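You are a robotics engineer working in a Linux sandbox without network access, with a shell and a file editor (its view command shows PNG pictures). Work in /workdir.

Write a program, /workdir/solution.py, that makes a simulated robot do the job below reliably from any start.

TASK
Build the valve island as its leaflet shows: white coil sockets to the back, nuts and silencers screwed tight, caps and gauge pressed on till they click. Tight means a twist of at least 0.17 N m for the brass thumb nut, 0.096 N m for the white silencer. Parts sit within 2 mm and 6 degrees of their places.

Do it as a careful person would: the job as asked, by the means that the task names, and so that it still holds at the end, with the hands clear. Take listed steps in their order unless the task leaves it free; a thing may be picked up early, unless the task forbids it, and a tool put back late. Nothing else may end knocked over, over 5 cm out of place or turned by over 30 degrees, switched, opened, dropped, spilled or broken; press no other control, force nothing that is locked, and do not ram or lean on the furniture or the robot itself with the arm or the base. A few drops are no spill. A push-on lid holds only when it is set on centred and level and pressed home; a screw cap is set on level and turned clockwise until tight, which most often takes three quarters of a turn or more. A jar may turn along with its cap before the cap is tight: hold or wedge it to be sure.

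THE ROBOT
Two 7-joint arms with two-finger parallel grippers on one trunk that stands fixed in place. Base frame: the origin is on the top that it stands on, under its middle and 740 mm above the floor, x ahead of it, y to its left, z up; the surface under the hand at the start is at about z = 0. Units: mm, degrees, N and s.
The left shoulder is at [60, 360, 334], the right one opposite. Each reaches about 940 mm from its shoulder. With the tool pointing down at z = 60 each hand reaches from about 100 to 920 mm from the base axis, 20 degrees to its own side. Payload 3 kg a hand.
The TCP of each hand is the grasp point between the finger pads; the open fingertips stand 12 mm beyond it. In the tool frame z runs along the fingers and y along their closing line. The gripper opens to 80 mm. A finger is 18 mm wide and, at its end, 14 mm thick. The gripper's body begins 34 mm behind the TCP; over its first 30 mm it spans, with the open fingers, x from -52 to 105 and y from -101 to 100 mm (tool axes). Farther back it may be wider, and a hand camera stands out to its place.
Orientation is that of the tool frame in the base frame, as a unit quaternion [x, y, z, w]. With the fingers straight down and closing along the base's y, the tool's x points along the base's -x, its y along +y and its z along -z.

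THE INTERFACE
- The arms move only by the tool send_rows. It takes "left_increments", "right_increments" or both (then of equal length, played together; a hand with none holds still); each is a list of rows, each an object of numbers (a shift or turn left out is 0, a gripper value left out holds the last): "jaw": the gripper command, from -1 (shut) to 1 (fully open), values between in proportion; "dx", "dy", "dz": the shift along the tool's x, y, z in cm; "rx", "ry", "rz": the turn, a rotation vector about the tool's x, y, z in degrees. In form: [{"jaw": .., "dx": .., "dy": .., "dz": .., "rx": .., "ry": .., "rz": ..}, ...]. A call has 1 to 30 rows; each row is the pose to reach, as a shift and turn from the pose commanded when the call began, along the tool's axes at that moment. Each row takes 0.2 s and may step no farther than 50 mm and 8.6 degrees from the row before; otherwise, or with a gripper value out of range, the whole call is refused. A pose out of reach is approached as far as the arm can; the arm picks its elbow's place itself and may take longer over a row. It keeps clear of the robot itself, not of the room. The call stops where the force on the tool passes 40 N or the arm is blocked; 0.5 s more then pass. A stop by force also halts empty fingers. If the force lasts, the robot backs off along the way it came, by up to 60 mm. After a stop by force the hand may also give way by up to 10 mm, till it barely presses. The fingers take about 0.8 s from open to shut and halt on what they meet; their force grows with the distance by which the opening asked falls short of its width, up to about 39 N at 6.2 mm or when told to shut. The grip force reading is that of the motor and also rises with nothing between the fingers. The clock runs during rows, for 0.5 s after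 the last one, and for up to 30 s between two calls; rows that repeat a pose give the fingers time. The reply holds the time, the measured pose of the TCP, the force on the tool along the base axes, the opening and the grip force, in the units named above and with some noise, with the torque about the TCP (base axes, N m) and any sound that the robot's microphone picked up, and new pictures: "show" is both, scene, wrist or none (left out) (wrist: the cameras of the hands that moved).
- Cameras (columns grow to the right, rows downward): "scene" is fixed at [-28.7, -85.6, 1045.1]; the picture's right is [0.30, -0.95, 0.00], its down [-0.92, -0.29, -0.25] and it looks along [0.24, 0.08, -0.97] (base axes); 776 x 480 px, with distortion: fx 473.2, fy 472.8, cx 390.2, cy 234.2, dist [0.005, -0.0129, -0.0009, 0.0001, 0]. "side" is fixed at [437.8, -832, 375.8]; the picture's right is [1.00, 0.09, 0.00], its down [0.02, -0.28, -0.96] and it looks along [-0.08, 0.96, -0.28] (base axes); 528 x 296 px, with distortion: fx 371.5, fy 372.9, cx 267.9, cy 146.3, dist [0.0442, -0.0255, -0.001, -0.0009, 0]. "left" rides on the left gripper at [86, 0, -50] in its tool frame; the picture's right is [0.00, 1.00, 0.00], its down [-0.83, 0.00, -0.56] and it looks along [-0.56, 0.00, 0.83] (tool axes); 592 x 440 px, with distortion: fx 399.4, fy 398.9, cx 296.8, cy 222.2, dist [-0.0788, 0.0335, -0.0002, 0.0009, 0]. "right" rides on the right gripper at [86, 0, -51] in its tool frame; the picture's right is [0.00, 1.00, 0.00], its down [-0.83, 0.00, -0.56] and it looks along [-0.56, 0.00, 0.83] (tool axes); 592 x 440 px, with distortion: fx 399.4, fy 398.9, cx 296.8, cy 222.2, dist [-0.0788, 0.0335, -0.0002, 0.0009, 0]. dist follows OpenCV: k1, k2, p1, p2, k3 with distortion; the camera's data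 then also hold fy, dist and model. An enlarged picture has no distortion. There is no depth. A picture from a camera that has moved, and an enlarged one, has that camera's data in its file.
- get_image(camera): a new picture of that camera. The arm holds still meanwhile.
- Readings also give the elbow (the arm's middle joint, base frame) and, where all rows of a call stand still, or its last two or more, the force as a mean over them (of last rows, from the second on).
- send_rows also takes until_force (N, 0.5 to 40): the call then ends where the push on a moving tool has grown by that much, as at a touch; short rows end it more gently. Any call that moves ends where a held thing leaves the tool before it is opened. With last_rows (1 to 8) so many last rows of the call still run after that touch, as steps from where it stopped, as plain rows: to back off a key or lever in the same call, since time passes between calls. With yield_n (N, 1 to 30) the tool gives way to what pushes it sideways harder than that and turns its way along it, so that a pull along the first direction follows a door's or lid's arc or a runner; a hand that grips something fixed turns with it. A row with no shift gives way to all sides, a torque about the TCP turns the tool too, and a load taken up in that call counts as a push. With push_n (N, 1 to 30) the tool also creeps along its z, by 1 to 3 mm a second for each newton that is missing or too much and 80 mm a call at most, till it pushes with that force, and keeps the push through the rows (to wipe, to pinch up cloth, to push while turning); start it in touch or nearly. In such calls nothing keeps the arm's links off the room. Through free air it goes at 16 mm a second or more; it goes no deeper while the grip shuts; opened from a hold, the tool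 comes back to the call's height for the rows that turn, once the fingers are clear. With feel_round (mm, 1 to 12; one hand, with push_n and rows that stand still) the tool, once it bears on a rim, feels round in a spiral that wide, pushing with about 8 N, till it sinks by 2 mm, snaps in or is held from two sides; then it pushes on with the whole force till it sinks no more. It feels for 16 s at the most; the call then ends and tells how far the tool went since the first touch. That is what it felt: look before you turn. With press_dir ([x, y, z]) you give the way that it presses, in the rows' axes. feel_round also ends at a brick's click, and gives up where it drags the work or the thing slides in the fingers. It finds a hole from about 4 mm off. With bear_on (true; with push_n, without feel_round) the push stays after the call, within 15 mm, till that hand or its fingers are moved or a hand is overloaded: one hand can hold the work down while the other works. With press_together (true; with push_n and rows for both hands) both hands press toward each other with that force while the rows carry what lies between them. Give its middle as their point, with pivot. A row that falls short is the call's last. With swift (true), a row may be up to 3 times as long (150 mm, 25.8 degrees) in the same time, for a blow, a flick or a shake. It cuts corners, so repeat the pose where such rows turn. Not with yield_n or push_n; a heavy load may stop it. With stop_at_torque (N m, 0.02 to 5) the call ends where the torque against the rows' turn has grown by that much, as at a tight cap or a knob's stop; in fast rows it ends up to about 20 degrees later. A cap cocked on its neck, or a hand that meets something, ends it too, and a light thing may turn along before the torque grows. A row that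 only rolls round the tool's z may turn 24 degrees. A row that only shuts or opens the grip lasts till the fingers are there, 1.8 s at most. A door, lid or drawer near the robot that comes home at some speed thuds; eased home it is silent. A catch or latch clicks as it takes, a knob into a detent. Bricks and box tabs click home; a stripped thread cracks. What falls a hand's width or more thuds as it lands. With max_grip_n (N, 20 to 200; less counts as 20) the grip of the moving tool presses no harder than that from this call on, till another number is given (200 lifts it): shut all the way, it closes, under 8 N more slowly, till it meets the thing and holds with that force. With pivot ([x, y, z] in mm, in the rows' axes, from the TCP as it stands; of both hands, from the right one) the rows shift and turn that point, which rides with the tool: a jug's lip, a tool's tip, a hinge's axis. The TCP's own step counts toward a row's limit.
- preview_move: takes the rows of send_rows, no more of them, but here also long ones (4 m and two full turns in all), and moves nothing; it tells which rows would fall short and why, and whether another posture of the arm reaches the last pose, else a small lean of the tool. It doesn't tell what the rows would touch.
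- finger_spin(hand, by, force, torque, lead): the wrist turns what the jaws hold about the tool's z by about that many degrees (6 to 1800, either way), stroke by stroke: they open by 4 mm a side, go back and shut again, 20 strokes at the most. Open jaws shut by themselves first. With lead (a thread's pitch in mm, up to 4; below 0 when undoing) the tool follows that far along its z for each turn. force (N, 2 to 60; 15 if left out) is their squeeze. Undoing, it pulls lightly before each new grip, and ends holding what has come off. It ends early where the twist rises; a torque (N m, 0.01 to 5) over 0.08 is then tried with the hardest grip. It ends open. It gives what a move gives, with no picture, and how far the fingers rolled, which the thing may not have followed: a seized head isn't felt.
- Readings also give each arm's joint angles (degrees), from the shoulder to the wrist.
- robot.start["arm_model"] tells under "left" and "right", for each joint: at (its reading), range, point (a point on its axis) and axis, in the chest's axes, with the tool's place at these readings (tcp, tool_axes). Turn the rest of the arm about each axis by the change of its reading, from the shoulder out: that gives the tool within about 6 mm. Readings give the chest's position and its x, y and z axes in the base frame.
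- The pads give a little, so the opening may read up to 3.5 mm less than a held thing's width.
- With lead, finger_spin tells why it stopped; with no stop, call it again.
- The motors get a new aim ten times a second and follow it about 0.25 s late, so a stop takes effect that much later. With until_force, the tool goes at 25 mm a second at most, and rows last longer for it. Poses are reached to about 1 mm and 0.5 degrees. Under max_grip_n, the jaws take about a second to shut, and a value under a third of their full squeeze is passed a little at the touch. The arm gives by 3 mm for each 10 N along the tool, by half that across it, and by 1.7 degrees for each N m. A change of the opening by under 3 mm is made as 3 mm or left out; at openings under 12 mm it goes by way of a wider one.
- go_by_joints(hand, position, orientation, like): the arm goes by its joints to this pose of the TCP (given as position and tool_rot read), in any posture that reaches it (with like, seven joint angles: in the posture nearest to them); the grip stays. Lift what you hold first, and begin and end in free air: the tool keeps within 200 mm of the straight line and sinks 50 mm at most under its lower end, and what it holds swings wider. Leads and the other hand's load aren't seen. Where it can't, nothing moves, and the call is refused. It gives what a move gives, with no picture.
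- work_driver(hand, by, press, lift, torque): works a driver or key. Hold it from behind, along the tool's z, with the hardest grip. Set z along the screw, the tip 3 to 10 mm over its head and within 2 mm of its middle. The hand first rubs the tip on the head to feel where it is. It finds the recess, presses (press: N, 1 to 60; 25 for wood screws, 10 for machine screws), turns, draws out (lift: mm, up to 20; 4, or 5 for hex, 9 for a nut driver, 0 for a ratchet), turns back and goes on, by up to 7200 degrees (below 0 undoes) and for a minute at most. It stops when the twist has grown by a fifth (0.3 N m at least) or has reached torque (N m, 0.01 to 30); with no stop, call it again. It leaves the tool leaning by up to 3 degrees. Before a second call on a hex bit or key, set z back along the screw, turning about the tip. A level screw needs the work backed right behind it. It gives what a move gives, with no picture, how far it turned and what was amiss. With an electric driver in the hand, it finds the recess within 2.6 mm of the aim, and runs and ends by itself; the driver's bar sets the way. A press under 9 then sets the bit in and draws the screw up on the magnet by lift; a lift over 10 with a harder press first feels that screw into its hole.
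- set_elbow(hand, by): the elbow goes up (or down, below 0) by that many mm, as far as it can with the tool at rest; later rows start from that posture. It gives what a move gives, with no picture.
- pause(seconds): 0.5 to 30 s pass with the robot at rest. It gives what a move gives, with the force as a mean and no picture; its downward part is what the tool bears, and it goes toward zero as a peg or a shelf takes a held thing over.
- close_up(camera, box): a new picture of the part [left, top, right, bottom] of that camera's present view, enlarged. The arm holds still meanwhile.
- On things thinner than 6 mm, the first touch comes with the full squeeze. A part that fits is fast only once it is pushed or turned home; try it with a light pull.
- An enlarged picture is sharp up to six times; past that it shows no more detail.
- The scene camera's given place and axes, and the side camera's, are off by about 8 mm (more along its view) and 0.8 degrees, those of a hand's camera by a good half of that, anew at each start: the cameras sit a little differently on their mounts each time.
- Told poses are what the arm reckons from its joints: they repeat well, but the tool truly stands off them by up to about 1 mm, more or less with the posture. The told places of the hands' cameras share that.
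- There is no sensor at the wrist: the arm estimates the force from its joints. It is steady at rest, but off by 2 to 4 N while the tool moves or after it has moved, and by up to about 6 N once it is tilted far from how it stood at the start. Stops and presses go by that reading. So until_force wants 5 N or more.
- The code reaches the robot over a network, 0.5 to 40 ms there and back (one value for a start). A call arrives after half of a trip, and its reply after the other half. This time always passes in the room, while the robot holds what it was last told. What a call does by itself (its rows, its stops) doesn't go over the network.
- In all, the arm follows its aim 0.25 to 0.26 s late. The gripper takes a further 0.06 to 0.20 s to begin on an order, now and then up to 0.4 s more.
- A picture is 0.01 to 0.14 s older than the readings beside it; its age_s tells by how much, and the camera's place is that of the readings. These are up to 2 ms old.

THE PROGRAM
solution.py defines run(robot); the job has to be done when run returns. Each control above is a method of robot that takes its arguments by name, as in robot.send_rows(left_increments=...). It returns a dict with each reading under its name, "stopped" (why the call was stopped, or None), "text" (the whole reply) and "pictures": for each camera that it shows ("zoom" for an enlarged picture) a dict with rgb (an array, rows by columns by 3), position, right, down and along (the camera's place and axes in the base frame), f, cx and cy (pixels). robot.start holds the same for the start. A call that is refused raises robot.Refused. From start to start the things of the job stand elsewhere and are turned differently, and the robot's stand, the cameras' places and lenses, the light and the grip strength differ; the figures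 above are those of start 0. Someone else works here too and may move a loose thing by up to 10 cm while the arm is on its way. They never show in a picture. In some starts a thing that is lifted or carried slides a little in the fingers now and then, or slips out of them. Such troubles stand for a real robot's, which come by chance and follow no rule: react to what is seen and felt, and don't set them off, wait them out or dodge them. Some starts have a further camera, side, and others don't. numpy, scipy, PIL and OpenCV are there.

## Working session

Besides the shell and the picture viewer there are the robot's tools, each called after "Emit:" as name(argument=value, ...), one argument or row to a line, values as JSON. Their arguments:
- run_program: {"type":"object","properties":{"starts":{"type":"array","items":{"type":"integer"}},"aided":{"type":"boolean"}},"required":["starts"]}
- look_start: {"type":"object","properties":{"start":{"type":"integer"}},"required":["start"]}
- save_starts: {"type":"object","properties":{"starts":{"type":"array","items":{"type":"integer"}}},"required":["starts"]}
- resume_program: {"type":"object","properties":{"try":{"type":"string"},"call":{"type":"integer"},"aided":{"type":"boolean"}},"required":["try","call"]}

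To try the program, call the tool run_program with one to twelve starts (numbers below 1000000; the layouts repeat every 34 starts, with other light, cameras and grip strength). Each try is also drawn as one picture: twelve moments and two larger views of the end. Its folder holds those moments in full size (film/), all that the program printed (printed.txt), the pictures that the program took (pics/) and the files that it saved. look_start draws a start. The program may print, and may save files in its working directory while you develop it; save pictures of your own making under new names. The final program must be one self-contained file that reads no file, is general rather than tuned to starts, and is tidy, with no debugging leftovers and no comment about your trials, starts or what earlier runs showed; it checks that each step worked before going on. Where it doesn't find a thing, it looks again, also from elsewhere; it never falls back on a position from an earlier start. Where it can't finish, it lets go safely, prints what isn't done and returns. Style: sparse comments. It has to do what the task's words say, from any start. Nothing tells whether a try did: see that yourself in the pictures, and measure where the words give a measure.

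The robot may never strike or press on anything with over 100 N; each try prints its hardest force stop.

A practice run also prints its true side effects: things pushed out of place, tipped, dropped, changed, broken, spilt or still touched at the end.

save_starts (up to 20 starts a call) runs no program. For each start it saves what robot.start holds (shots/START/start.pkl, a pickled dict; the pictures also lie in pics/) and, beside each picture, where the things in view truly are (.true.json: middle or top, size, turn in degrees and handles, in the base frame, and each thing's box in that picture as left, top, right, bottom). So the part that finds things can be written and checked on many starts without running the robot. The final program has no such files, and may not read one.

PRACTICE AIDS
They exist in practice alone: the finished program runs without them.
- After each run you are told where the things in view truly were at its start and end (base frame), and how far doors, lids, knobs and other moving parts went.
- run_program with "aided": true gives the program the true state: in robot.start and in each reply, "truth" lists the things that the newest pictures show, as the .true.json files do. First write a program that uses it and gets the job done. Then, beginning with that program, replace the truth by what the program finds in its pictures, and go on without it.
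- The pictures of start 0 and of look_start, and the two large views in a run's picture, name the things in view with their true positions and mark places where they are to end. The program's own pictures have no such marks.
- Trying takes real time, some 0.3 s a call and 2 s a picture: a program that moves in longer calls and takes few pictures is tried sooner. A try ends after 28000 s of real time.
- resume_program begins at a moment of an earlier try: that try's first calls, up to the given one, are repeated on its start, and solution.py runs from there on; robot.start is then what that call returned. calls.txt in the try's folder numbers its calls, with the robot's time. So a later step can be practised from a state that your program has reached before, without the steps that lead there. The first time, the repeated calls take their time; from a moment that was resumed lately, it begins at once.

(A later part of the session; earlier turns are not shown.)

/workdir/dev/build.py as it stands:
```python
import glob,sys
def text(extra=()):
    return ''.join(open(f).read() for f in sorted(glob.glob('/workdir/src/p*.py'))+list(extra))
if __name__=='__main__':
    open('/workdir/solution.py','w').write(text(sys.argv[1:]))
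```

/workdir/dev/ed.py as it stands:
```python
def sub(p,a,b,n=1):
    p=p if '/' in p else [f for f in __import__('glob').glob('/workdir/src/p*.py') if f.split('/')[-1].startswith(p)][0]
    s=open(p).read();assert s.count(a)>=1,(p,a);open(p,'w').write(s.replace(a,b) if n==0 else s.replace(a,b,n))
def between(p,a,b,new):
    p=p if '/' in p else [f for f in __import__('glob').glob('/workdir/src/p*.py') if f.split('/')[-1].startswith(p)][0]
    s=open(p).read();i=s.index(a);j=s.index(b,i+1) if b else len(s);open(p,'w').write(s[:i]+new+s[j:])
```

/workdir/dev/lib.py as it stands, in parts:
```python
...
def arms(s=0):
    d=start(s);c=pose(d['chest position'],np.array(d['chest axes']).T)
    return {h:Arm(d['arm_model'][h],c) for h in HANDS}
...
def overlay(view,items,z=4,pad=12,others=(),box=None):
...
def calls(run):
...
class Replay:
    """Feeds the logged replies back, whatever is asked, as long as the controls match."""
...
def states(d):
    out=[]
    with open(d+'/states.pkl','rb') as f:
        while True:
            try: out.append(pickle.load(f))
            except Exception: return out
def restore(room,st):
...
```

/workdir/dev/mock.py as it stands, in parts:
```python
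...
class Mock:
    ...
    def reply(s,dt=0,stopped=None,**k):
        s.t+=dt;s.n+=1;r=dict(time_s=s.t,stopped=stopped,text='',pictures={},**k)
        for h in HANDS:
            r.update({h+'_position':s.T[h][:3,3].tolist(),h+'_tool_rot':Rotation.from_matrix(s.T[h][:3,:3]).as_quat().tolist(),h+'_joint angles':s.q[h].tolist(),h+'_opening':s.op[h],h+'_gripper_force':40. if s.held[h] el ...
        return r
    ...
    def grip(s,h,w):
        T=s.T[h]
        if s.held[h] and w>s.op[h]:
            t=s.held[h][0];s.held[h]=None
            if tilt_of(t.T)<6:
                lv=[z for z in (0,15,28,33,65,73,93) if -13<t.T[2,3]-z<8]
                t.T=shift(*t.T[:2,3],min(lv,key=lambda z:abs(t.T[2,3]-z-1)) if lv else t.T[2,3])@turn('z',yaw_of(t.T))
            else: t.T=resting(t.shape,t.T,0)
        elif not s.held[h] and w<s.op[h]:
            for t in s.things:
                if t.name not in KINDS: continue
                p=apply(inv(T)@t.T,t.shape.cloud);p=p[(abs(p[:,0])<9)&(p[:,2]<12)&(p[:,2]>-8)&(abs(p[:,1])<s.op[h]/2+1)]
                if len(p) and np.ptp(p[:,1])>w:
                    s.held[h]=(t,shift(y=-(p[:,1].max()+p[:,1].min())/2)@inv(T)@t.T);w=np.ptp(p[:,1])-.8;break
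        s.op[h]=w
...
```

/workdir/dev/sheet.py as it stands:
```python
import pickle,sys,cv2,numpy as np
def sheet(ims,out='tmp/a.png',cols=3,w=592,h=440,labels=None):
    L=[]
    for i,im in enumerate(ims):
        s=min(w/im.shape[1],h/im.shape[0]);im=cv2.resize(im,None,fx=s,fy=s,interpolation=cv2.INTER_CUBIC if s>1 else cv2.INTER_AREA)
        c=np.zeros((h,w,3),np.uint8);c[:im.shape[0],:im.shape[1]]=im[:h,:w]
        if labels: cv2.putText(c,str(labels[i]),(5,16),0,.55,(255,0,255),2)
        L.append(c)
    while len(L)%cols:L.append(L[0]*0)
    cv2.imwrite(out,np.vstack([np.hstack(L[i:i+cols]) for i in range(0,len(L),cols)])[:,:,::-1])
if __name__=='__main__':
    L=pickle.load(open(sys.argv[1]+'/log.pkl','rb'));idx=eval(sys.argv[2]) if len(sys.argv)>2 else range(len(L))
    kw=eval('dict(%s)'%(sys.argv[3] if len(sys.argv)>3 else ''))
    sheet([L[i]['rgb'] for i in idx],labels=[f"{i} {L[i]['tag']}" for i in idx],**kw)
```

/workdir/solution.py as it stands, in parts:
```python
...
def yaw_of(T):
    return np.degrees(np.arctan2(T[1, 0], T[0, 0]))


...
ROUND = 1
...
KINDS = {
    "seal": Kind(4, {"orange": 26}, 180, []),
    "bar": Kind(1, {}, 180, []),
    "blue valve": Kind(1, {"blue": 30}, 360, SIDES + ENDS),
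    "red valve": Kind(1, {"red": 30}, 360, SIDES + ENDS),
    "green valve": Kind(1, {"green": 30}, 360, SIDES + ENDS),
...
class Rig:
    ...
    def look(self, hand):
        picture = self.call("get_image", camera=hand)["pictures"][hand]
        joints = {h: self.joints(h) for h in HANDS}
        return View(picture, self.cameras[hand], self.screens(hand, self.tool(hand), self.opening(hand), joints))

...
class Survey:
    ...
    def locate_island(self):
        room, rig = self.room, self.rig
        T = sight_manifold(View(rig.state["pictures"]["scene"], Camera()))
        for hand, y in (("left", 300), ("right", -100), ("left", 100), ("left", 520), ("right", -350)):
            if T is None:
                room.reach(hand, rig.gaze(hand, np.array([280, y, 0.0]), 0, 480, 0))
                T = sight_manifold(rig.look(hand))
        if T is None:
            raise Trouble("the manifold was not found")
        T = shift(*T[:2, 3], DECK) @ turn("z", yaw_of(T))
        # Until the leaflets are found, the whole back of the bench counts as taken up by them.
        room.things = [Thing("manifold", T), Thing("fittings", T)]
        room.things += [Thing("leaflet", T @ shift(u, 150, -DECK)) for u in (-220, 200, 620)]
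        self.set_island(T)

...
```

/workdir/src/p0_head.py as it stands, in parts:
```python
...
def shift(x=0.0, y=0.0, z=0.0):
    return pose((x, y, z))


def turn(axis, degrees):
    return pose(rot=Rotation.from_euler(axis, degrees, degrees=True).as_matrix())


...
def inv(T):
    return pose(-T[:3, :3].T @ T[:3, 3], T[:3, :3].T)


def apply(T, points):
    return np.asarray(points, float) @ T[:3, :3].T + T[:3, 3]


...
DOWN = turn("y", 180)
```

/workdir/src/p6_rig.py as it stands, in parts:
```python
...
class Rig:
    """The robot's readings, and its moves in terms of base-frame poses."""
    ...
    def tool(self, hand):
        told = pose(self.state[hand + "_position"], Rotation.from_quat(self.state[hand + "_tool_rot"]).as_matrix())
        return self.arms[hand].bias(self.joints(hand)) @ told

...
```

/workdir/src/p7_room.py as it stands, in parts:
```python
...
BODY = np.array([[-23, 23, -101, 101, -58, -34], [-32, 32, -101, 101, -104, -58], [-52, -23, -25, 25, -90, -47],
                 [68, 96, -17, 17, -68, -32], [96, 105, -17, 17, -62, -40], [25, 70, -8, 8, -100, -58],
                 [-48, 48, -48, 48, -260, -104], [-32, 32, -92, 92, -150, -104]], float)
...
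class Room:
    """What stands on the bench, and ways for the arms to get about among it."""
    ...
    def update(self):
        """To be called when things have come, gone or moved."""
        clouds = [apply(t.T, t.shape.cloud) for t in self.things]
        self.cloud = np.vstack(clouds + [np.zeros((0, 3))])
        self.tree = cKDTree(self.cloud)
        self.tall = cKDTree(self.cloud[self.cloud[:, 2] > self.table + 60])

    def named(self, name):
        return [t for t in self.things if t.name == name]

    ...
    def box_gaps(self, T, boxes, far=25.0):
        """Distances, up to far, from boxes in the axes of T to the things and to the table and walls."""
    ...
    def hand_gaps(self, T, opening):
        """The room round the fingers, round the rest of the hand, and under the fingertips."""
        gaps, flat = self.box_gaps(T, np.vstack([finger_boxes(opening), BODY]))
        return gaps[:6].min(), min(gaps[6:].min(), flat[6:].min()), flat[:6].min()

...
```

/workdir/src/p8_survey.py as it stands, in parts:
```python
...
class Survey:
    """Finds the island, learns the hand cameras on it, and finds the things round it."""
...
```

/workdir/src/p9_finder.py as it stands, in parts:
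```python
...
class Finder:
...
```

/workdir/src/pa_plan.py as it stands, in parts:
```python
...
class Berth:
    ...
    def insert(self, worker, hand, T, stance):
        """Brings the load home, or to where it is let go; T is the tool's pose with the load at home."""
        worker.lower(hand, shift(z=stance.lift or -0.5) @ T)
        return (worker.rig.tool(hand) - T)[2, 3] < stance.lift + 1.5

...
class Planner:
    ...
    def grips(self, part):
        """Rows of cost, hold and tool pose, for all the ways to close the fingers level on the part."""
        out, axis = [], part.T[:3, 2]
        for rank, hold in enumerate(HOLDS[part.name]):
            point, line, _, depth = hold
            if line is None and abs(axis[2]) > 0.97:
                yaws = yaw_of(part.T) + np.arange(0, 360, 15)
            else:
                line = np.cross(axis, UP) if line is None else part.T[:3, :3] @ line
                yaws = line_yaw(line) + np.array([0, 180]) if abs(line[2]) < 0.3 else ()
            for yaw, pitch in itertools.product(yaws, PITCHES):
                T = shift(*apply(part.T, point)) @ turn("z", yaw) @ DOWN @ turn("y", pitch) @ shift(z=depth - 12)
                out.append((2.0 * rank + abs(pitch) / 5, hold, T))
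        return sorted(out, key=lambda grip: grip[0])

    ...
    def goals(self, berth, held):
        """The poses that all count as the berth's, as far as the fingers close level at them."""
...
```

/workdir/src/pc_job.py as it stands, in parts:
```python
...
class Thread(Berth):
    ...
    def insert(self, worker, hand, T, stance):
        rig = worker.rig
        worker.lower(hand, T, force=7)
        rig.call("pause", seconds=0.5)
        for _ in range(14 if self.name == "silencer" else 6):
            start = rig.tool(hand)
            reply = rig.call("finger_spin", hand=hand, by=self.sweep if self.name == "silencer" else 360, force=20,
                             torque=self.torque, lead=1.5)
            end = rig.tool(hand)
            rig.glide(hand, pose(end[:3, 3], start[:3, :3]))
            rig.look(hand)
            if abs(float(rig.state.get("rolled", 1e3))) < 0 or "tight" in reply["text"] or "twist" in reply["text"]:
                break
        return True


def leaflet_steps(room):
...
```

```bash
cd /workdir && cat > /tmp/a.py <<'E'
import sys;sys.path.insert(0,'/workdir/dev')
from mock import *
S=[s for s in states('/workdir/tmp/m/10') if s['tag']=='step']
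room=Room(Rig(Mock(10)));P=Planner(room)
print(room.rig.arms['left'].limits.T)
restore(room,S[1]);b=leaflet_steps(room)[1];part=[t for t in room.named('seal') if t.loose][0];P.memo={}
base,hold,T=P.grips(part)[0];held=inv(T)@part.T
for g in P.goals(b,held):
    T=g@inv(held)
    for l in (0,2,3,4,7): print(l,np.array(room.hand_gaps(shift(z=l)@T,57)),room.box_gaps(shift(z=l)@T,BODY)[0])
restore(room,S[-1]);part=[t for t in room.named('cap') if t.loose][0]
for yaw in (0,180):
  for p in (-30,-20,0,20,30,40):
    T=shift(*apply(part.T,(0,0,8)))@turn('z',yaw)@DOWN@turn('y',p)@shift(z=-5.5)
    print(yaw,p,np.array(room.hand_gaps(shift(z=2)@T,23)),room.box_gaps(shift(z=2)@T,BODY)[0])
E
python3 /tmp/a.py
```

```text
[[-164.  -99. -164.    6. -164.  -33. -209.]
 [ 164.   99.  164.  174.  164.  179.  119.]]
0 [-2.   -4.12 25.97] [25.   25.   25.   -4.12 22.   14.11 25.   25.  ]
2 [-0.   -4.12 27.97] [25.   25.   25.   -4.12 22.   16.04 25.   25.  ]
3 [ 1.   -4.12 28.97] [25.   25.   25.   -4.12 22.01 17.   25.   25.  ]
4 [ 2.   -4.12 29.97] [25.   25.   25.   -4.12 22.05 17.98 25.   25.  ]
7 [ 5.   -4.12 32.97] [25.   25.   25.   -4.12 22.25 20.91 25.   25.  ]
0 [-2.07 -1.91 25.97] [25.   25.   16.14  6.04 -1.91 25.   25.   25.  ]
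2 [-0.07 -1.45 27.97] [25.   25.   16.56  6.04 -1.45 25.   25.   25.  ]
3 [ 0.93 -1.38 28.97] [25.   25.   16.86  6.05 -1.38 25.   25.   25.  ]
4 [ 1.93 -0.38 29.97] [25.   25.   17.21  6.04 -0.38 25.   25.   25.  ]
7 [ 4.93  2.62 32.97] [25.   25.   18.54  6.05  2.62 25.   25.   25.  ]
0 -30 [ -5.96 -22.81  -0.13] [-11.99 -22.81   0.65 -12.06   2.45  -7.87   1.77   1.61]
0 -20 [ -3.78 -22.48   0.81] [-11.96 -22.48  14.39 -11.24   0.1   -7.87   5.58   2.  ]
0 0 [  2.52 -12.77   3.5 ] [ -1.5  -12.77  25.   -11.22  16.78  -7.85  13.01  12.51]
0 20 [ 2.52 -9.47  0.81] [16.26 10.88 25.   -9.47 12.7  -4.84 25.   25.  ]
0 30 [  2.11 -12.5   -0.13] [ 14.72  23.26  25.   -12.5    9.27   5.56  25.    25.  ]
0 40 [ 2.1  -8.75 -0.76] [ 7.52 22.52 25.   -8.75  4.72 16.11 25.   25.  ]
180 -30 [ 2.11 -5.52 -0.13] [14.72 23.26  0.6  25.   25.   25.   25.   25.  ]
180 -20 [ 2.52 -9.01  0.81] [16.26 10.88 -9.01 25.   25.   25.   25.   25.  ]
180 0 [  2.52 -14.41   3.5 ] [ -1.5  -12.77 -14.41  25.    25.    25.    13.01  12.51]
180 20 [ -3.78 -22.48   0.81] [-11.96 -22.48 -14.36  25.    25.    16.39   5.58   2.  ]
180 30 [ -5.96 -22.81  -0.13] [-11.99 -22.81 -14.08  25.    25.     2.65   1.77   1.61]
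180 40 [ -6.77 -22.84  -0.76] [-11.92 -22.84 -14.44  25.    25.    -7.17  -1.92  -1.92]
```

```bash
cd /workdir && python3 - <<'E'
import sys; sys.path.insert(0,'/workdir/dev')
from ed import *
sub('pa','''                yaws = yaw_of(part.T) + np.arange(0, 360, 15)
''','''                yaws = yaw_of(self.room.island if KINDS[part.name].period == ROUND else part.T) + np.arange(0, 360, 15)
''')
sub('pc','''            if abs(float(rig.state.get("rolled", 1e3))) < 0 or "tight" in reply["text"] or "twist" in reply["text"]:
                break
''','')
sub('pc','14 if self.name == "silencer" else 6','12 if self.name == "silencer" else 4')
sub('pc','''            rig.look(hand)
''','''            if _ % 3 == 0: rig.look(hand)
''')
sub('/workdir/dev/mock.py',"min(lv,key=lambda z:abs(t.T[2,3]-z-1))","min(lv,key=lambda z:abs(t.T[2,3]-z-(5 if t.name=='seal' else 1)))")
E
python3 dev/build.py dev/logwrap.py && python3 -c "
import ast;ast.parse(open('/workdir/solution.py').read())"
```

```text
(no output)
```

Emit:
run_program(
  starts=[1,2,6,17,18,20],
)

```text
start 1: the program ran to its end; ended at 233 s after 153 calls; force stops 0; side effects: vi seal is still touched; picture: runs/007_start1/film.png
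truly, at the start (base frame, mm): orange seal plate middle [357.0, 367.0, 17.0], turned -105.0 degrees; orange seal plate middle [343.0, 317.0, 17.0], turned -105.0 degrees; orange seal plate middle [330.0, 266.0, 17.0], turned -105.0 degrees; orange seal plate middle [316.0, 216.0, 17.0], turned -105.0 degrees; blue valve middle [90.0, 176.0, 35.0], turned 2.0 degrees; red valve middle [581.0, 301.0, 35.0], turned 44.0 degrees; green valve middle [133.0, 64.0, 35.0], turned 137.0 degrees; black blanking block middle [231.0, 402.0, 16.0], turned 105.0 degrees; clamp bar middle [404.0, 274.0, 18.0], turned -105.0 degrees; solenoid coil middle [180.0, -58.0, 14.0], turned -57.0 degrees; solenoid coil middle [291.0, -215.0, 14.0], turned -118.0 degrees; solenoid coil middle [286.0, -398.0, 14.0], turned 135.0 degrees; brass thumb nut middle [428.0, 48.0, 8.0], turned -78.0 degrees; brass thumb nut middle [132.0, -115.0, 8.0], turned -59.0 degrees; yellow coil cap middle [409.0, -55.0, 7.0], turned -116.0 degrees; yellow coil cap middle [283.0, -172.0, 7.0], turned -104.0 degrees
truly, at the end (base frame, mm): orange seal plate middle [357.0, 367.0, 17.0], turned -105.0 degrees; orange seal plate middle [343.0, 317.0, 17.0], turned -105.0 degrees; orange seal plate middle [330.0, 266.0, 17.0], turned -105.0 degrees; orange seal plate middle [293.0, 77.0, 133.0], turned -90.0 degrees; blue valve middle [90.0, 176.0, 35.0], turned 2.0 degrees; red valve middle [581.0, 301.0, 35.0], turned 44.0 degrees; green valve middle [133.0, 64.0, 35.0], turned 137.0 degrees; black blanking block middle [231.0, 402.0, 16.0], turned 105.0 degrees; clamp bar middle [404.0, 274.0, 18.0], turned -105.0 degrees; solenoid coil middle [180.0, -58.0, 14.0], turned -57.0 degrees; solenoid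 coil middle [291.0, -215.0, 14.0], turned -118.0 degrees; solenoid coil middle [286.0, -398.0, 14.0], turned 135.0 degrees; brass thumb nut middle [428.0, 48.0, 8.0], turned -78.0 degrees; brass thumb nut middle [132.0, -115.0, 8.0], turned -59.0 degrees; yellow coil cap middle [409.0, -55.0, 7.0], turned -116.0 degrees; yellow coil cap middle [283.0, -172.0, 7.0], turned -104.0 degrees
seal: the seal does not go in
Stopped: no place to put the seal down
Not done: seal, seal, seal, seal, block, blue valve, red valve, green valve, bar, nut, nut, coil, coil, coil, cap, cap, cap, silencer, silencer, gauge
wall 942 cpu 27

start 2: the program ran to its end; ended at 206 s after 126 calls; force stops 0; side effects: vi seal is still touched; picture: runs/007_start2/film.png
truly, at the start (base frame, mm): orange seal plate middle [399.0, 500.0, 17.0], turned -91.0 degrees; orange seal plate middle [398.0, 448.0, 17.0], turned -91.0 degrees; orange seal plate middle [397.0, 396.0, 17.0], turned -91.0 degrees; orange seal plate middle [396.0, 344.0, 17.0], turned -91.0 degrees; blue valve middle [193.0, 602.0, 35.0], turned 100.0 degrees; red valve middle [204.0, 526.0, 35.0], turned -51.0 degrees; green valve middle [462.0, 254.0, 35.0], turned -90.0 degrees; black blanking block middle [267.0, 309.0, 16.0], turned -175.0 degrees; clamp bar middle [468.0, 421.0, 18.0], turned -91.0 degrees; solenoid coil middle [172.0, -61.0, 14.0], turned -100.0 degrees; solenoid coil middle [276.0, -172.0, 14.0], turned -126.0 degrees; solenoid coil middle [161.0, -171.0, 14.0], turned -144.0 degrees; brass thumb nut middle [375.0, 123.0, 8.0], turned -58.0 degrees; brass thumb nut middle [120.0, -94.0, 8.0], turned 51.0 degrees; yellow coil cap middle [141.0, 95.0, 7.0], turned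 -113.0 degrees; yellow coil cap middle [325.0, -110.0, 7.0], turned 2.0 degrees
truly, at the end (base frame, mm): orange seal plate middle [293.0, 143.0, 138.0], turned 90.0 degrees; orange seal plate middle [398.0, 448.0, 17.0], turned -91.0 degrees; orange seal plate middle [397.0, 396.0, 17.0], turned -91.0 degrees; orange seal plate middle [293.0, 181.0, 31.0], turned 89.0 degrees; blue valve middle [193.0, 602.0, 35.0], turned 100.0 degrees; red valve middle [204.0, 526.0, 35.0], turned -51.0 degrees; green valve middle [462.0, 254.0, 35.0], turned -90.0 degrees; black blanking block middle [267.0, 309.0, 16.0], turned -175.0 degrees; clamp bar middle [468.0, 421.0, 18.0], turned -91.0 degrees; solenoid coil middle [172.0, -61.0, 14.0], turned -100.0 degrees; solenoid coil middle [276.0, -172.0, 14.0], turned -126.0 degrees; solenoid coil middle [161.0, -171.0, 14.0], turned -144.0 degrees; brass thumb nut middle [375.0, 123.0, 8.0], turned -58.0 degrees; brass thumb nut middle [120.0, -94.0, 8.0], turned 51.0 degrees; yellow coil cap middle [141.0, 95.0, 7.0], turned -113.0 degrees; yellow coil cap middle [325.0, -110.0, 7.0], turned 2.0 degrees
seal: the seal does not go in
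Stopped: no place to put the seal down
Not done: seal, seal, seal, block, blue valve, red valve, green valve, bar, nut, nut, coil, coil, coil, cap, cap, cap, silencer, silencer, gauge
wall 851 cpu 33

start 6: the program ran to its end; ended at 510 s after 307 calls; force stops 0; side effects: none; picture: runs/007_start6/film.png
truly, at the start (base frame, mm): orange seal plate middle [286.0, 373.0, 17.0], turned -96.0 degrees; orange seal plate middle [281.0, 321.0, 17.0], turned -96.0 degrees; orange seal plate middle [276.0, 269.0, 17.0], turned -96.0 degrees; orange seal plate middle [270.0, 218.0, 17.0], turned -96.0 degrees; blue valve middle [184.0, 105.0, 35.0], turned -174.0 degrees; red valve middle [423.0, 425.0, 35.0], turned -75.0 degrees; green valve middle [471.0, 186.0, 35.0], turned -41.0 degrees; black blanking block middle [426.0, 99.0, 16.0], turned -28.0 degrees; clamp bar middle [348.0, 288.0, 18.0], turned -96.0 degrees; solenoid coil middle [272.0, -145.0, 14.0], turned -78.0 degrees; solenoid coil middle [294.0, -202.0, 14.0], turned 176.0 degrees; solenoid coil middle [209.0, -166.0, 14.0], turned -78.0 degrees; brass thumb nut middle [394.0, -12.0, 8.0], turned 70.0 degrees; brass thumb nut middle [178.0, -112.0, 8.0], turned -177.0 degrees; yellow coil cap middle [441.0, 20.0, 7.0], turned -131.0 degrees; yellow coil cap middle [334.0, -169.0, 7.0], turned 59.0 degrees
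truly, at the end (base frame, mm): orange seal plate middle [293.0, -21.0, 31.0], turned 90.0 degrees; orange seal plate middle [293.0, 13.0, 31.0], turned 90.0 degrees; orange seal plate middle [293.0, 81.0, 31.0], turned -90.0 degrees; orange seal plate middle [293.0, 47.0, 31.0], turned 90.0 degrees; blue valve middle [184.0, 105.0, 35.0], turned -174.0 degrees; red valve middle [423.0, 425.0, 35.0], turned -75.0 degrees; green valve middle [471.0, 186.0, 35.0], turned -41.0 degrees; black blanking block middle [426.0, 99.0, 16.0], turned -28.0 degrees; clamp bar middle [348.0, 288.0, 18.0], turned -96.0 degrees; solenoid coil middle [272.0, -145.0, 14.0], turned -78.0 degrees; solenoid coil middle [294.0, -202.0, 14.0], turned 176.0 degrees; solenoid coil middle [209.0, -166.0, 14.0], turned -78.0 degrees; brass thumb nut middle [394.0, -12.0, 8.0], turned 70.0 degrees; brass thumb nut middle [178.0, -112.0, 8.0], turned -177.0 degrees; yellow coil cap middle [441.0, 20.0, 7.0], turned -131.0 degrees; yellow coil cap middle [334.0, -169.0, 7.0], turned 59.0 degrees
seal: go_by_joints was refused: it found no way there; nothing moved
Not done: block, blue valve, red valve, green valve, bar, nut, nut, coil, coil, coil, cap, cap, cap, silencer, silencer, gauge
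wall 1369 cpu 80

start 17: the program ran to its end; ended at 33 s after 20 calls; force stops 0; side effects: none; picture: runs/007_start17/film.png
truly, at the start (base frame, mm): orange seal plate middle [326.0, 533.0, 17.0], turned -75.0 degrees; orange seal plate middle [340.0, 483.0, 17.0], turned -75.0 degrees; orange seal plate middle [354.0, 433.0, 17.0], turned -75.0 degrees; orange seal plate middle [368.0, 383.0, 17.0], turned -75.0 degrees; blue valve middle [224.0, 285.0, 35.0], turned -163.0 degrees; red valve middle [404.0, 147.0, 35.0], turned 161.0 degrees; green valve middle [242.0, 524.0, 35.0], turned 31.0 degrees; black blanking block middle [193.0, 205.0, 16.0], turned -66.0 degrees; clamp bar middle [415.0, 477.0, 18.0], turned -75.0 degrees; solenoid coil middle [212.0, 22.0, 14.0], turned -81.0 degrees; solenoid coil middle [304.0, -142.0, 14.0], turned -108.0 degrees; solenoid coil middle [157.0, -206.0, 14.0], turned -110.0 degrees; brass thumb nut middle [355.0, 76.0, 8.0], turned 46.0 degrees; brass thumb nut middle [356.0, -73.0, 8.0], turned 56.0 degrees; yellow coil cap middle [347.0, 158.0, 7.0], turned 51.0 degrees; yellow coil cap middle [305.0, -64.0, 7.0], turned 89.0 degrees
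truly, at the end (base frame, mm): orange seal plate middle [326.0, 533.0, 17.0], turned -75.0 degrees; orange seal plate middle [340.0, 483.0, 17.0], turned -75.0 degrees; orange seal plate middle [354.0, 433.0, 17.0], turned -75.0 degrees; orange seal plate middle [368.0, 383.0, 17.0], turned -75.0 degrees; blue valve middle [224.0, 285.0, 35.0], turned -163.0 degrees; red valve middle [404.0, 147.0, 35.0], turned 161.0 degrees; green valve middle [242.0, 524.0, 35.0], turned 31.0 degrees; black blanking block middle [193.0, 205.0, 16.0], turned -66.0 degrees; clamp bar middle [415.0, 477.0, 18.0], turned -75.0 degrees; solenoid coil middle [212.0, 22.0, 14.0], turned -81.0 degrees; solenoid coil middle [304.0, -142.0, 14.0], turned -108.0 degrees; solenoid coil middle [157.0, -206.0, 14.0], turned -110.0 degrees; brass thumb nut middle [355.0, 76.0, 8.0], turned 46.0 degrees; brass thumb nut middle [356.0, -73.0, 8.0], turned 56.0 degrees; yellow coil cap middle [347.0, 158.0, 7.0], turned 51.0 degrees; yellow coil cap middle [305.0, -64.0, 7.0], turned 89.0 degrees
Stopped: the left camera could not be set up on the manifold
Not done: everything
wall 150 cpu 3

start 18: the program ran to its end; ended at 186 s after 110 calls; force stops 0; side effects: vi seal is still touched; picture: runs/007_start18/film.png
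truly, at the start (base frame, mm): orange seal plate middle [295.0, 347.0, 17.0], turned -98.0 degrees; orange seal plate middle [288.0, 296.0, 17.0], turned -98.0 degrees; orange seal plate middle [280.0, 244.0, 17.0], turned -98.0 degrees; orange seal plate middle [272.0, 193.0, 17.0], turned -98.0 degrees; blue valve middle [194.0, -46.0, 35.0], turned 100.0 degrees; red valve middle [124.0, 98.0, 35.0], turned -55.0 degrees; green valve middle [490.0, 279.0, 35.0], turned -43.0 degrees; black blanking block middle [94.0, 171.0, 16.0], turned 135.0 degrees; clamp bar middle [353.0, 260.0, 18.0], turned -98.0 degrees; solenoid coil middle [373.0, -193.0, 14.0], turned -75.0 degrees; solenoid coil middle [171.0, -224.0, 14.0], turned -128.0 degrees; solenoid coil middle [286.0, -378.0, 14.0], turned 48.0 degrees; brass thumb nut middle [132.0, -123.0, 8.0], turned 129.0 degrees; brass thumb nut middle [304.0, -203.0, 8.0], turned 107.0 degrees; yellow coil cap middle [396.0, -64.0, 7.0], turned 91.0 degrees; yellow coil cap middle [422.0, -158.0, 7.0], turned 57.0 degrees
truly, at the end (base frame, mm): orange seal plate middle [295.0, 347.0, 17.0], turned -98.0 degrees; orange seal plate middle [289.0, 295.0, 137.0], turned -98.0 degrees; orange seal plate middle [293.0, -3.0, 31.0], turned -89.0 degrees; orange seal plate middle [293.0, 31.0, 31.0], turned -90.0 degrees; blue valve middle [194.0, -46.0, 35.0], turned 100.0 degrees; red valve middle [124.0, 98.0, 35.0], turned -55.0 degrees; green valve middle [490.0, 279.0, 35.0], turned -43.0 degrees; black blanking block middle [94.0, 171.0, 16.0], turned 135.0 degrees; clamp bar middle [353.0, 260.0, 18.0], turned -98.0 degrees; solenoid coil middle [373.0, -193.0, 14.0], turned -75.0 degrees; solenoid coil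 middle [171.0, -224.0, 14.0], turned -128.0 degrees; solenoid coil middle [286.0, -378.0, 14.0], turned 48.0 degrees; brass thumb nut middle [132.0, -123.0, 8.0], turned 129.0 degrees; brass thumb nut middle [304.0, -203.0, 8.0], turned 107.0 degrees; yellow coil cap middle [396.0, -64.0, 7.0], turned 91.0 degrees; yellow coil cap middle [422.0, -158.0, 7.0], turned 57.0 degrees
seal: go_by_joints was refused: it found no way there; nothing moved
seal: no way to set the seal down
Stopped: no place to put the seal down
Not done: seal, seal, block, blue valve, red valve, green valve, bar, nut, nut, coil, coil, coil, cap, cap, cap, silencer, silencer, gauge
wall 560 cpu 30

start 20: the program ran to its end; ended at 354 s after 212 calls; force stops 0; side effects: vi seal is still touched; picture: runs/007_start20/film.png
truly, at the start (base frame, mm): orange seal plate middle [283.0, 407.0, 17.0], turned -88.0 degrees; orange seal plate middle [285.0, 355.0, 17.0], turned -88.0 degrees; orange seal plate middle [286.0, 303.0, 17.0], turned -88.0 degrees; orange seal plate middle [288.0, 251.0, 17.0], turned -88.0 degrees; blue valve middle [192.0, 512.0, 35.0], turned 134.0 degrees; red valve middle [410.0, 61.0, 35.0], turned -18.0 degrees; green valve middle [503.0, 345.0, 35.0], turned -43.0 degrees; black blanking block middle [173.0, 203.0, 16.0], turned 153.0 degrees; clamp bar middle [355.0, 332.0, 18.0], turned -88.0 degrees; solenoid coil middle [233.0, -102.0, 14.0], turned 54.0 degrees; solenoid coil middle [292.0, -137.0, 14.0], turned -64.0 degrees; solenoid coil middle [310.0, -331.0, 14.0], turned -76.0 degrees; brass thumb nut middle [444.0, -114.0, 8.0], turned 154.0 degrees; brass thumb nut middle [184.0, -206.0, 8.0], turned -69.0 degrees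; yellow coil cap middle [153.0, 2.0, 7.0], turned -63.0 degrees; yellow coil cap middle [358.0, -255.0, 7.0], turned 89.0 degrees
truly, at the end (base frame, mm): orange seal plate middle [283.0, 407.0, 137.0], turned -88.0 degrees; orange seal plate middle [293.0, 13.0, 31.0], turned 90.0 degrees; orange seal plate middle [293.0, 47.0, 31.0], turned 90.0 degrees; orange seal plate middle [293.0, 81.0, 31.0], turned -90.0 degrees; blue valve middle [192.0, 512.0, 35.0], turned 134.0 degrees; red valve middle [410.0, 61.0, 35.0], turned -18.0 degrees; green valve middle [503.0, 345.0, 35.0], turned -43.0 degrees; black blanking block middle [173.0, 203.0, 16.0], turned 153.0 degrees; clamp bar middle [355.0, 332.0, 18.0], turned -88.0 degrees; solenoid coil middle [233.0, -102.0, 14.0], turned 54.0 degrees; solenoid coil middle [292.0, -137.0, 14.0], turned -64.0 degrees; solenoid coil middle [310.0, -331.0, 14.0], turned -76.0 degrees; brass thumb nut middle [444.0, -114.0, 8.0], turned 154.0 degrees; brass thumb nut middle [184.0, -206.0, 8.0], turned -69.0 degrees; yellow coil cap middle [153.0, 2.0, 7.0], turned -63.0 degrees; yellow coil cap middle [358.0, -255.0, 7.0], turned 89.0 degrees
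seal: go_by_joints was refused: it found no way there; nothing moved
seal: go_by_joints was refused: it found no way there; nothing moved
seal: go_by_joints was refused: it found no way there; nothing moved
seal: go_by_joints was refused: it found no way there; nothing moved
seal: go_by_joints was refused: it found no way there; nothing moved
Stopped: no place to put the seal down
Not done: seal, block, blue valve, red valve, green valve, bar, nut, nut, coil, coil, coil, cap, cap, cap, silencer, silencer, gauge
wall 1039 cpu 50
```

```bash
cd /workdir; for s in 1 2 6 18 20; do echo == $s; cut -c1-130 runs/007_start$s/dbg.txt | head -42; done; cat > dev/times.py <<'E'
from lib import *
for r in sys.argv[1:]:
    L=calls(r);d={}
    for n,a,rep,dt in L: d.setdefault(n,[]).append(dt)
    print(r,{k:(len(v),round(np.median(v),1),round(sum(v))) for k,v in d.items()})
E
python3 dev/times.py 007_start1 007_start6 007_start18
```

```text
== 1
62  search red valve [575.09 306.03  33.69]
107  found None
107  search block [ 660.98 -432.57   15.19]
125  found [ 296. -131.   15.] 0 0.68
125 STEP seal t 193.9
125  plan right at [316. 216.  16.] tilt 0 slant 0 0 w 52 66 lift 0.0 3.0 cost 5.93 to manifold
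133   confirm [-0.39 -0.05  0.05] 0.9
141   in_hand [ 1.95 -0.4   0.33 -0.13  5.66  0.08] 0.27 op 51.1
141   drift [-0.12 -0.51  0.23 -0.   -0.01  0.08]
143   stop 11.16
145   in_hand [ 1.46  0.21  0.14 -0.18 -4.44  0.12] 0.62 op 51.1
145   drift [ 0.09 -0.34 -0.05 -0.01 -0.01  0.02]
147   stop 12.14
149   in_hand [-0.33  0.07  0.04 -0.01 -0.06  0.  ] 0.63 op 51.1
149   drift [ 0.19 -0.27  0.2  -0.01 -0.01  0.04]
151   stop 11.96
152   TROUBLE the seal does not go in
153   TROUBLE no way to set the seal down
153   TROUBLE no way to set the seal down
153   TROUBLE no way to set the seal down
153   TROUBLE no way to set the seal down
153   TROUBLE no way to set the seal down
153   TROUBLE no way to set the seal down
153   TROUBLE no place to put the seal down
== 2
57  search block [651.56 -93.04  16.66]
75  found [637. -84.  17.] 0 0.67
75 STEP seal t 124.5
75  plan right at [395. 344.  17.] tilt 0 slant 0 0 w 52 66 lift 0.0 3.0 cost 8.85 to manifold
84   confirm [-0.19 -1.51  0.06] 0.96
93   in_hand [ 0.65  0.51  0.02  0.55 -0.2  -0.32] 0.77 op 51.6
93   drift [ 0.07  0.31 -0.11 -0.   -0.01 -0.01]
98   drift [-0.05  0.29  0.09 -0.   -0.   -0.  ]
98   verify [-0.17 -0.24 -0.11  0.11  0.39 -0.49] 0.96
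99 STEP seal t 165.6
99  plan left at [397. 500.  17.] tilt 0 slant 20 20 w 52 66 lift 0.0 6.0 cost 15.89 to manifold
106   confirm [-0.05 -0.62  0.15] 0.94
114   in_hand [ 1.37 -0.15  0.08  0.27 -1.37 -0.2 ] 0.36 op 51.6
114   drift [ 0.35  0.08 -0.05  0.01  0.01 -0.06]
116   stop 7.47
118   in_hand [-0.06  0.25 -0.    0.13  0.46 -0.09] 0.32 op 51.6
118   drift [ 0.36  0.02 -0.1  -0.01  0.01 -0.08]
120   stop 7.38
122   in_hand [ 0.08  0.08  0.02  0.04  0.62 -0.03] 0.35 op 51.6
122   drift [ 0.39  0.19 -0.11 -0.01  0.01 -0.08]
124   stop 7.35
125   TROUBLE the seal does not go in
126   TROUBLE no way to set the seal down
126   TROUBLE no way to set the seal down
126   TROUBLE no way to set the seal down
126   TROUBLE no way to set the seal down
126   TROUBLE no way to set the seal down
126   TROUBLE no way to set the seal down
126   TROUBLE no place to put the seal down
== 6
58  search block [ 245.89 -460.58   16.49]
115  found None
115 STEP seal t 179.3
115  plan right at [275. 270.  17.] tilt 0 slant 0 0 w 52 66 lift 0.0 3.0 cost 6.74 to manifold
121   confirm [-0.32  0.49 -0.03] 0.97
129   in_hand [-0.55  0.43 -0.12  0.47 -0.33 -0.25] 0.83 op 51.5
129   drift [-0.16 -0.38 -0.19  0.   -0.   -0.01]
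134   drift [-0.25 -0.42 -0.02 -0.    0.   -0.02]
134   verify [ 0.1  -0.28 -0.4   0.11 -0.06  0.4 ] 0.92
135 STEP seal t 209.5
135  plan right at [269. 218.  17.] tilt 0 slant 10 10 w 52 66 lift 0.0 5.0 cost 11.81 to manifold
141   confirm [ 0.57 -0.39 -0.04] 0.97
149   in_hand [-0.23  0.46 -0.26  0.85 -0.25 -0.48] 0.91 op 51.5
149   drift [-0.24 -0.24 -0.15  0.    0.   -0.04]
154   drift [ 0.01 -0.06 -0.06  0.   -0.   -0.04]
154   verify [ 0.29 -0.18 -0.25 -0.04  0.24 -0.2 ] 0.97
155 STEP seal t 243.1
155  plan right at [280. 321.  17.] tilt 0 slant 10 10 w 52 66 lift 0.0 5.0 cost 12.8 to manifold
158   TROUBLE go_by_joints was refused: it found no way there; nothing moved
158  plan right at [280. 321.  17.] tilt 0 slant 10 10 w 52 66 lift 0.0 5.0 cost 14.08 to manifold
163   confirm [ 0.57 -0.18  0.13] 0.99
171   in_hand [-0.06  0.49 -0.14 -0.8  -0.31  0.47] 0.91 op 51.5
171   drift [-0.17 -0.26 -0.15 -0.01  0.01  0.06]
176   drift [ 0.08 -0.09  0.09  0.   -0.   -0.01]
176   verify [-0.55 -0.09 -0.27 -0.14  0.44  0.19] 0.96
177 STEP seal t 280.7
177  plan right at [285. 373.  17.] tilt 0 slant 10 10 w 52 66 lift 0.0 5.0 cost 12.45 to manifold
183   confirm [-0.21 -0.1  -0.08] 0.95
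192   in_hand [ 0.36  0.69 -0.04 -0.9  -0.47  0.52] 0.76 op 51.5
192   drift [-0.2  -0.17 -0.37 -0.01  0.01  0.01]
197   drift [-0.12  0.38 -0.13  0.   -0.01  0.01]
197   verify [-0.37  0.29 -0.24 -0.07  0.33  0.29] 0.97
198 STEP block t 313.5
198  search block
292   TROUBLE go_by_joints was refused: it found no way there; nothing moved
300  found None
== 18
58 STEP seal t 86.9
58  plan right at [271. 193.  17.] tilt 0 slant 0 0 w 52 66 lift 0.0 3.0 cost 6.18 to manifold
64   confirm [-0.03 -0.26  0.07] 0.92
73   in_hand [-1.27  0.77 -0.11 -0.09  0.04  0.06] 0.31 op 51.5
73   drift [ 0.66  0.31 -0.34 -0.01 -0.02 -0.06]
78   drift [ 0.65 -0.18 -0.35 -0.01 -0.01 -0.03]
78   verify [-0.04 -0.08 -0.28  0.01  0.12  0.48] 0.98
79 STEP seal t 130.4
79  plan right at [279. 245.  17.] tilt 0 slant 10 10 w 52 66 lift 0.0 5.0 cost 10.51 to manifold
85   confirm [-0.21  0.86 -0.02] 0.96
93   in_hand [ 0.01 -0.42  0.13 -0.58 -0.25  0.37] 0.61 op 51.5
93   drift [ 0.16  0.02 -0.25  0.01 -0.01 -0.04]
98   drift [ 0.03  0.14 -0.11  0.   -0.01 -0.1 ]
98   verify [ 0.28  0.09 -0.24  0.26 -0.53  1.01] 0.94
99 STEP seal t 163.3
99  plan right at [286. 296.  17.] tilt 0 slant 10 10 w 52 66 lift 0.0 5.0 cost 12.5 to manifold
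102   TROUBLE go_by_joints was refused: it found no way there; nothing moved
102  plan right at [286. 296.  17.] tilt 0 slant 10 10 w 52 66 lift 0.0 5.0 cost 13.8 to manifold
107   confirm [ 0.84 -0.48  0.01] 0.97
110   TROUBLE no way to set the seal down
110   TROUBLE no way to set the seal down
110   TROUBLE no way to set the seal down
110   TROUBLE no way to set the seal down
110   TROUBLE no way to set the seal down
110   TROUBLE no way to set the seal down
110   TROUBLE no way to set the seal down
110   TROUBLE no place to put the seal down
== 20
60  search cap [151.72   2.89   6.29]
64  found [152.   2.   6.] 0 0.55
64  search nut [ 184.21 -204.71    6.79]
71  found [ 183. -205.    7.] 0 0.75
71  search gauge [ 525.63 -306.52   17.49]
121  found None
121  search coil [ 309.84 -330.39   13.29]
127  found [ 309. -330.   13.] 0 0.82
127 STEP seal t 208.4
127  plan right at [287. 252.  16.] tilt 0 slant 0 0 w 52 66 lift 0.0 3.0 cost 6.83 to manifold
135   confirm [0.07 0.85 0.15] 0.95
143   in_hand [-1.11 -0.29 -0.06 -0.4   0.5   0.27] 0.49 op 51.5
143   drift [-0.04 -0.47 -0.26  0.01 -0.01  0.13]
148   drift [-0.34  0.09  0.01  0.   -0.01  0.05]
148   verify [-0.29 -0.26 -0.5  -0.12 -0.11 -0.19] 0.96
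149 STEP seal t 245.7
149  plan right at [285. 304.  16.] tilt 0 slant 10 10 w 52 66 lift 0.0 5.0 cost 11.17 to manifold
152   TROUBLE go_by_joints was refused: it found no way there; nothing moved
152  plan right at [285. 304.  16.] tilt 0 slant 10 10 w 52 66 lift 0.0 5.0 cost 12.93 to manifold
157   confirm [0.82 0.86 0.03] 0.94
166   in_hand [ 1.71 -0.17  0.38 -0.06  0.75  0.04] 0.53 op 51.5
166   drift [ 0.28 -0.03 -0.01 -0.    0.01 -0.02]
171   drift [-0.46 -0.23  0.15  0.    0.01 -0.05]
171   verify [-0.43 -0.11 -0.71 -0.03  0.84  0.04] 0.91
172 STEP seal t 286.1
172  plan right at [282. 356.  16.] tilt 0 slant 10 10 w 52 66 lift 0.0 5.0 cost 14.11 to manifold
175   TROUBLE go_by_joints was refused: it found no way there; nothing moved
175  plan right at [282. 356.  16.] tilt 0 slant 10 10 w 52 66 lift 0.0 5.0 cost 15.0 to manifold
180   confirm [-0.26 -0.22 -0.41] 0.9
189   in_hand [ 2.2  -0.01  0.34 -0.24  0.53  0.21] 0.48 op 51.5
189   drift [ 0.25  0.11 -0.   -0.    0.01  0.08]
194   drift [-0.   -0.03  0.09 -0.    0.01 -0.03]
194   verify [-0.36 -0.26 -0.7   0.43  0.84  0.22] 0.91
195 STEP seal t 324.9
195  plan right at [280. 408.  16.] tilt 0 slant 0 0 w 52 66 lift 0.0 3.0 cost 13.05 to manifold
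198   TROUBLE go_by_joints was refused: it found no way there; nothing moved
198  plan right at [280. 408.  16.] tilt 0 slant 10 10 w 52 66 lift 0.0 5.0 cost 13.9 to manifold
200   TROUBLE go_by_joints was refused: it found no way there; nothing moved
200  plan left at [280. 408.  16.] tilt 0 slant 10 10 w 52 66 lift 0.0 5.0 cost 17.8 to manifold
208   confirm [-0.37 -1.48 -0.09] 0.95
212   TROUBLE go_by_joints was refused: it found no way there; nothing moved
212   TROUBLE no way to set the seal down
007_start1 {'start': (1, np.float64(0.0), 0), 'go_by_joints': (93, np.float64(1.4), 153), 'get_image': (41, np.float64(2.0), 733), 'send_rows': (17, np.float64(1.5), 29), 'preview_move': (2, np.float64(0.1), 0)}
007_start6 {'start': (1, np.float64(0.0), 0), 'go_by_joints': (173, np.float64(1.3), 266), 'get_image': (76, np.float64(1.6), 942), 'send_rows': (50, np.float64(1.6), 79), 'preview_move': (8, np.float64(0.1), 2)}
007_start18 {'start': (1, np.float64(0.0), 0), 'go_by_joints': (49, np.float64(1.7), 93), 'get_image': (26, np.float64(2.5), 373), 'send_rows': (30, np.float64(1.7), 61), 'preview_move': (5, np.float64(0.7), 2)}
```

```bash
cd /workdir && cat >> dev/lib.py <<'E'
class Past:
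    """A logged run: at(n) gives the room as it stood at picture call n, with that view."""
    def __init__(s,run):
        s.R=Replay(run);s.S=states(f'/workdir/runs/{run}');s.rig=Rig(s.R);s.room=Room(s.rig);s.sv=Survey(s.room);s.F=Finder(s.sv)
        s.pics=[i for i,c in enumerate(s.R.log) if c[0]=='get_image']
    def at(s,n):
        s.rig.state=dict(s.R.start)
        for name,args,reply,dt in s.R.log[1:n+1]: s.rig.state.update({k:x for k,x in reply.items() if k!='pictures'})
        st=[x for x in s.S if x['n']<n or (x['n']==n and x['tag']=='step')];restore(s.room,st[-1])
        if s.R.log[n][0]=='get_image':
            s.R.i=n-1;h=s.R.log[n][1]['camera'];v=Rig.look(s.rig,h);v.hand=h;v.call=n;return v
def save(name,ims,cols=3,w=None):
    H=max(i.shape[0] for i in ims);W=max(i.shape[1] for i in ims);rows=-(-len(ims)//cols)
    out=np.zeros((rows*H,cols*W,3),np.uint8)
    for k,i in enumerate(ims): out[k//cols*H:k//cols*H+i.shape[0],k%cols*W:k%cols*W+i.shape[1]]=i
    if w and out.shape[1]>w: out=cv2.resize(out,None,fx=w/out.shape[1],fy=w/out.shape[1],interpolation=cv2.INTER_AREA)
    cv2.imwrite(f'/workdir/tmp/{name}.png',out[:,:,::-1])
E
cat > /tmp/a.py <<'E'
import sys;sys.path.insert(0,'/workdir/dev')
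from lib import *
ims=[]
for run,ns in (('007_start1',(141,145,149)),('007_start2',(93,114,122)),('007_start20',(143,166,189))):
    P=Past(run)
    for n in ns:
        v=P.at(n);part,held=P.room.loads[v.hand]
        ims.append(overlay(v,[(part.shape,P.rig.tool(v.hand)@held)],z=1,box=(0,0,592,440)) if 0 else overlay(v,[(part.shape,P.rig.tool(v.hand)@held)],z=2,box=(130,220,470,440)))
save('a',ims,3,1800)
E
python3 /tmp/a.py
```

```text
(no output)
```

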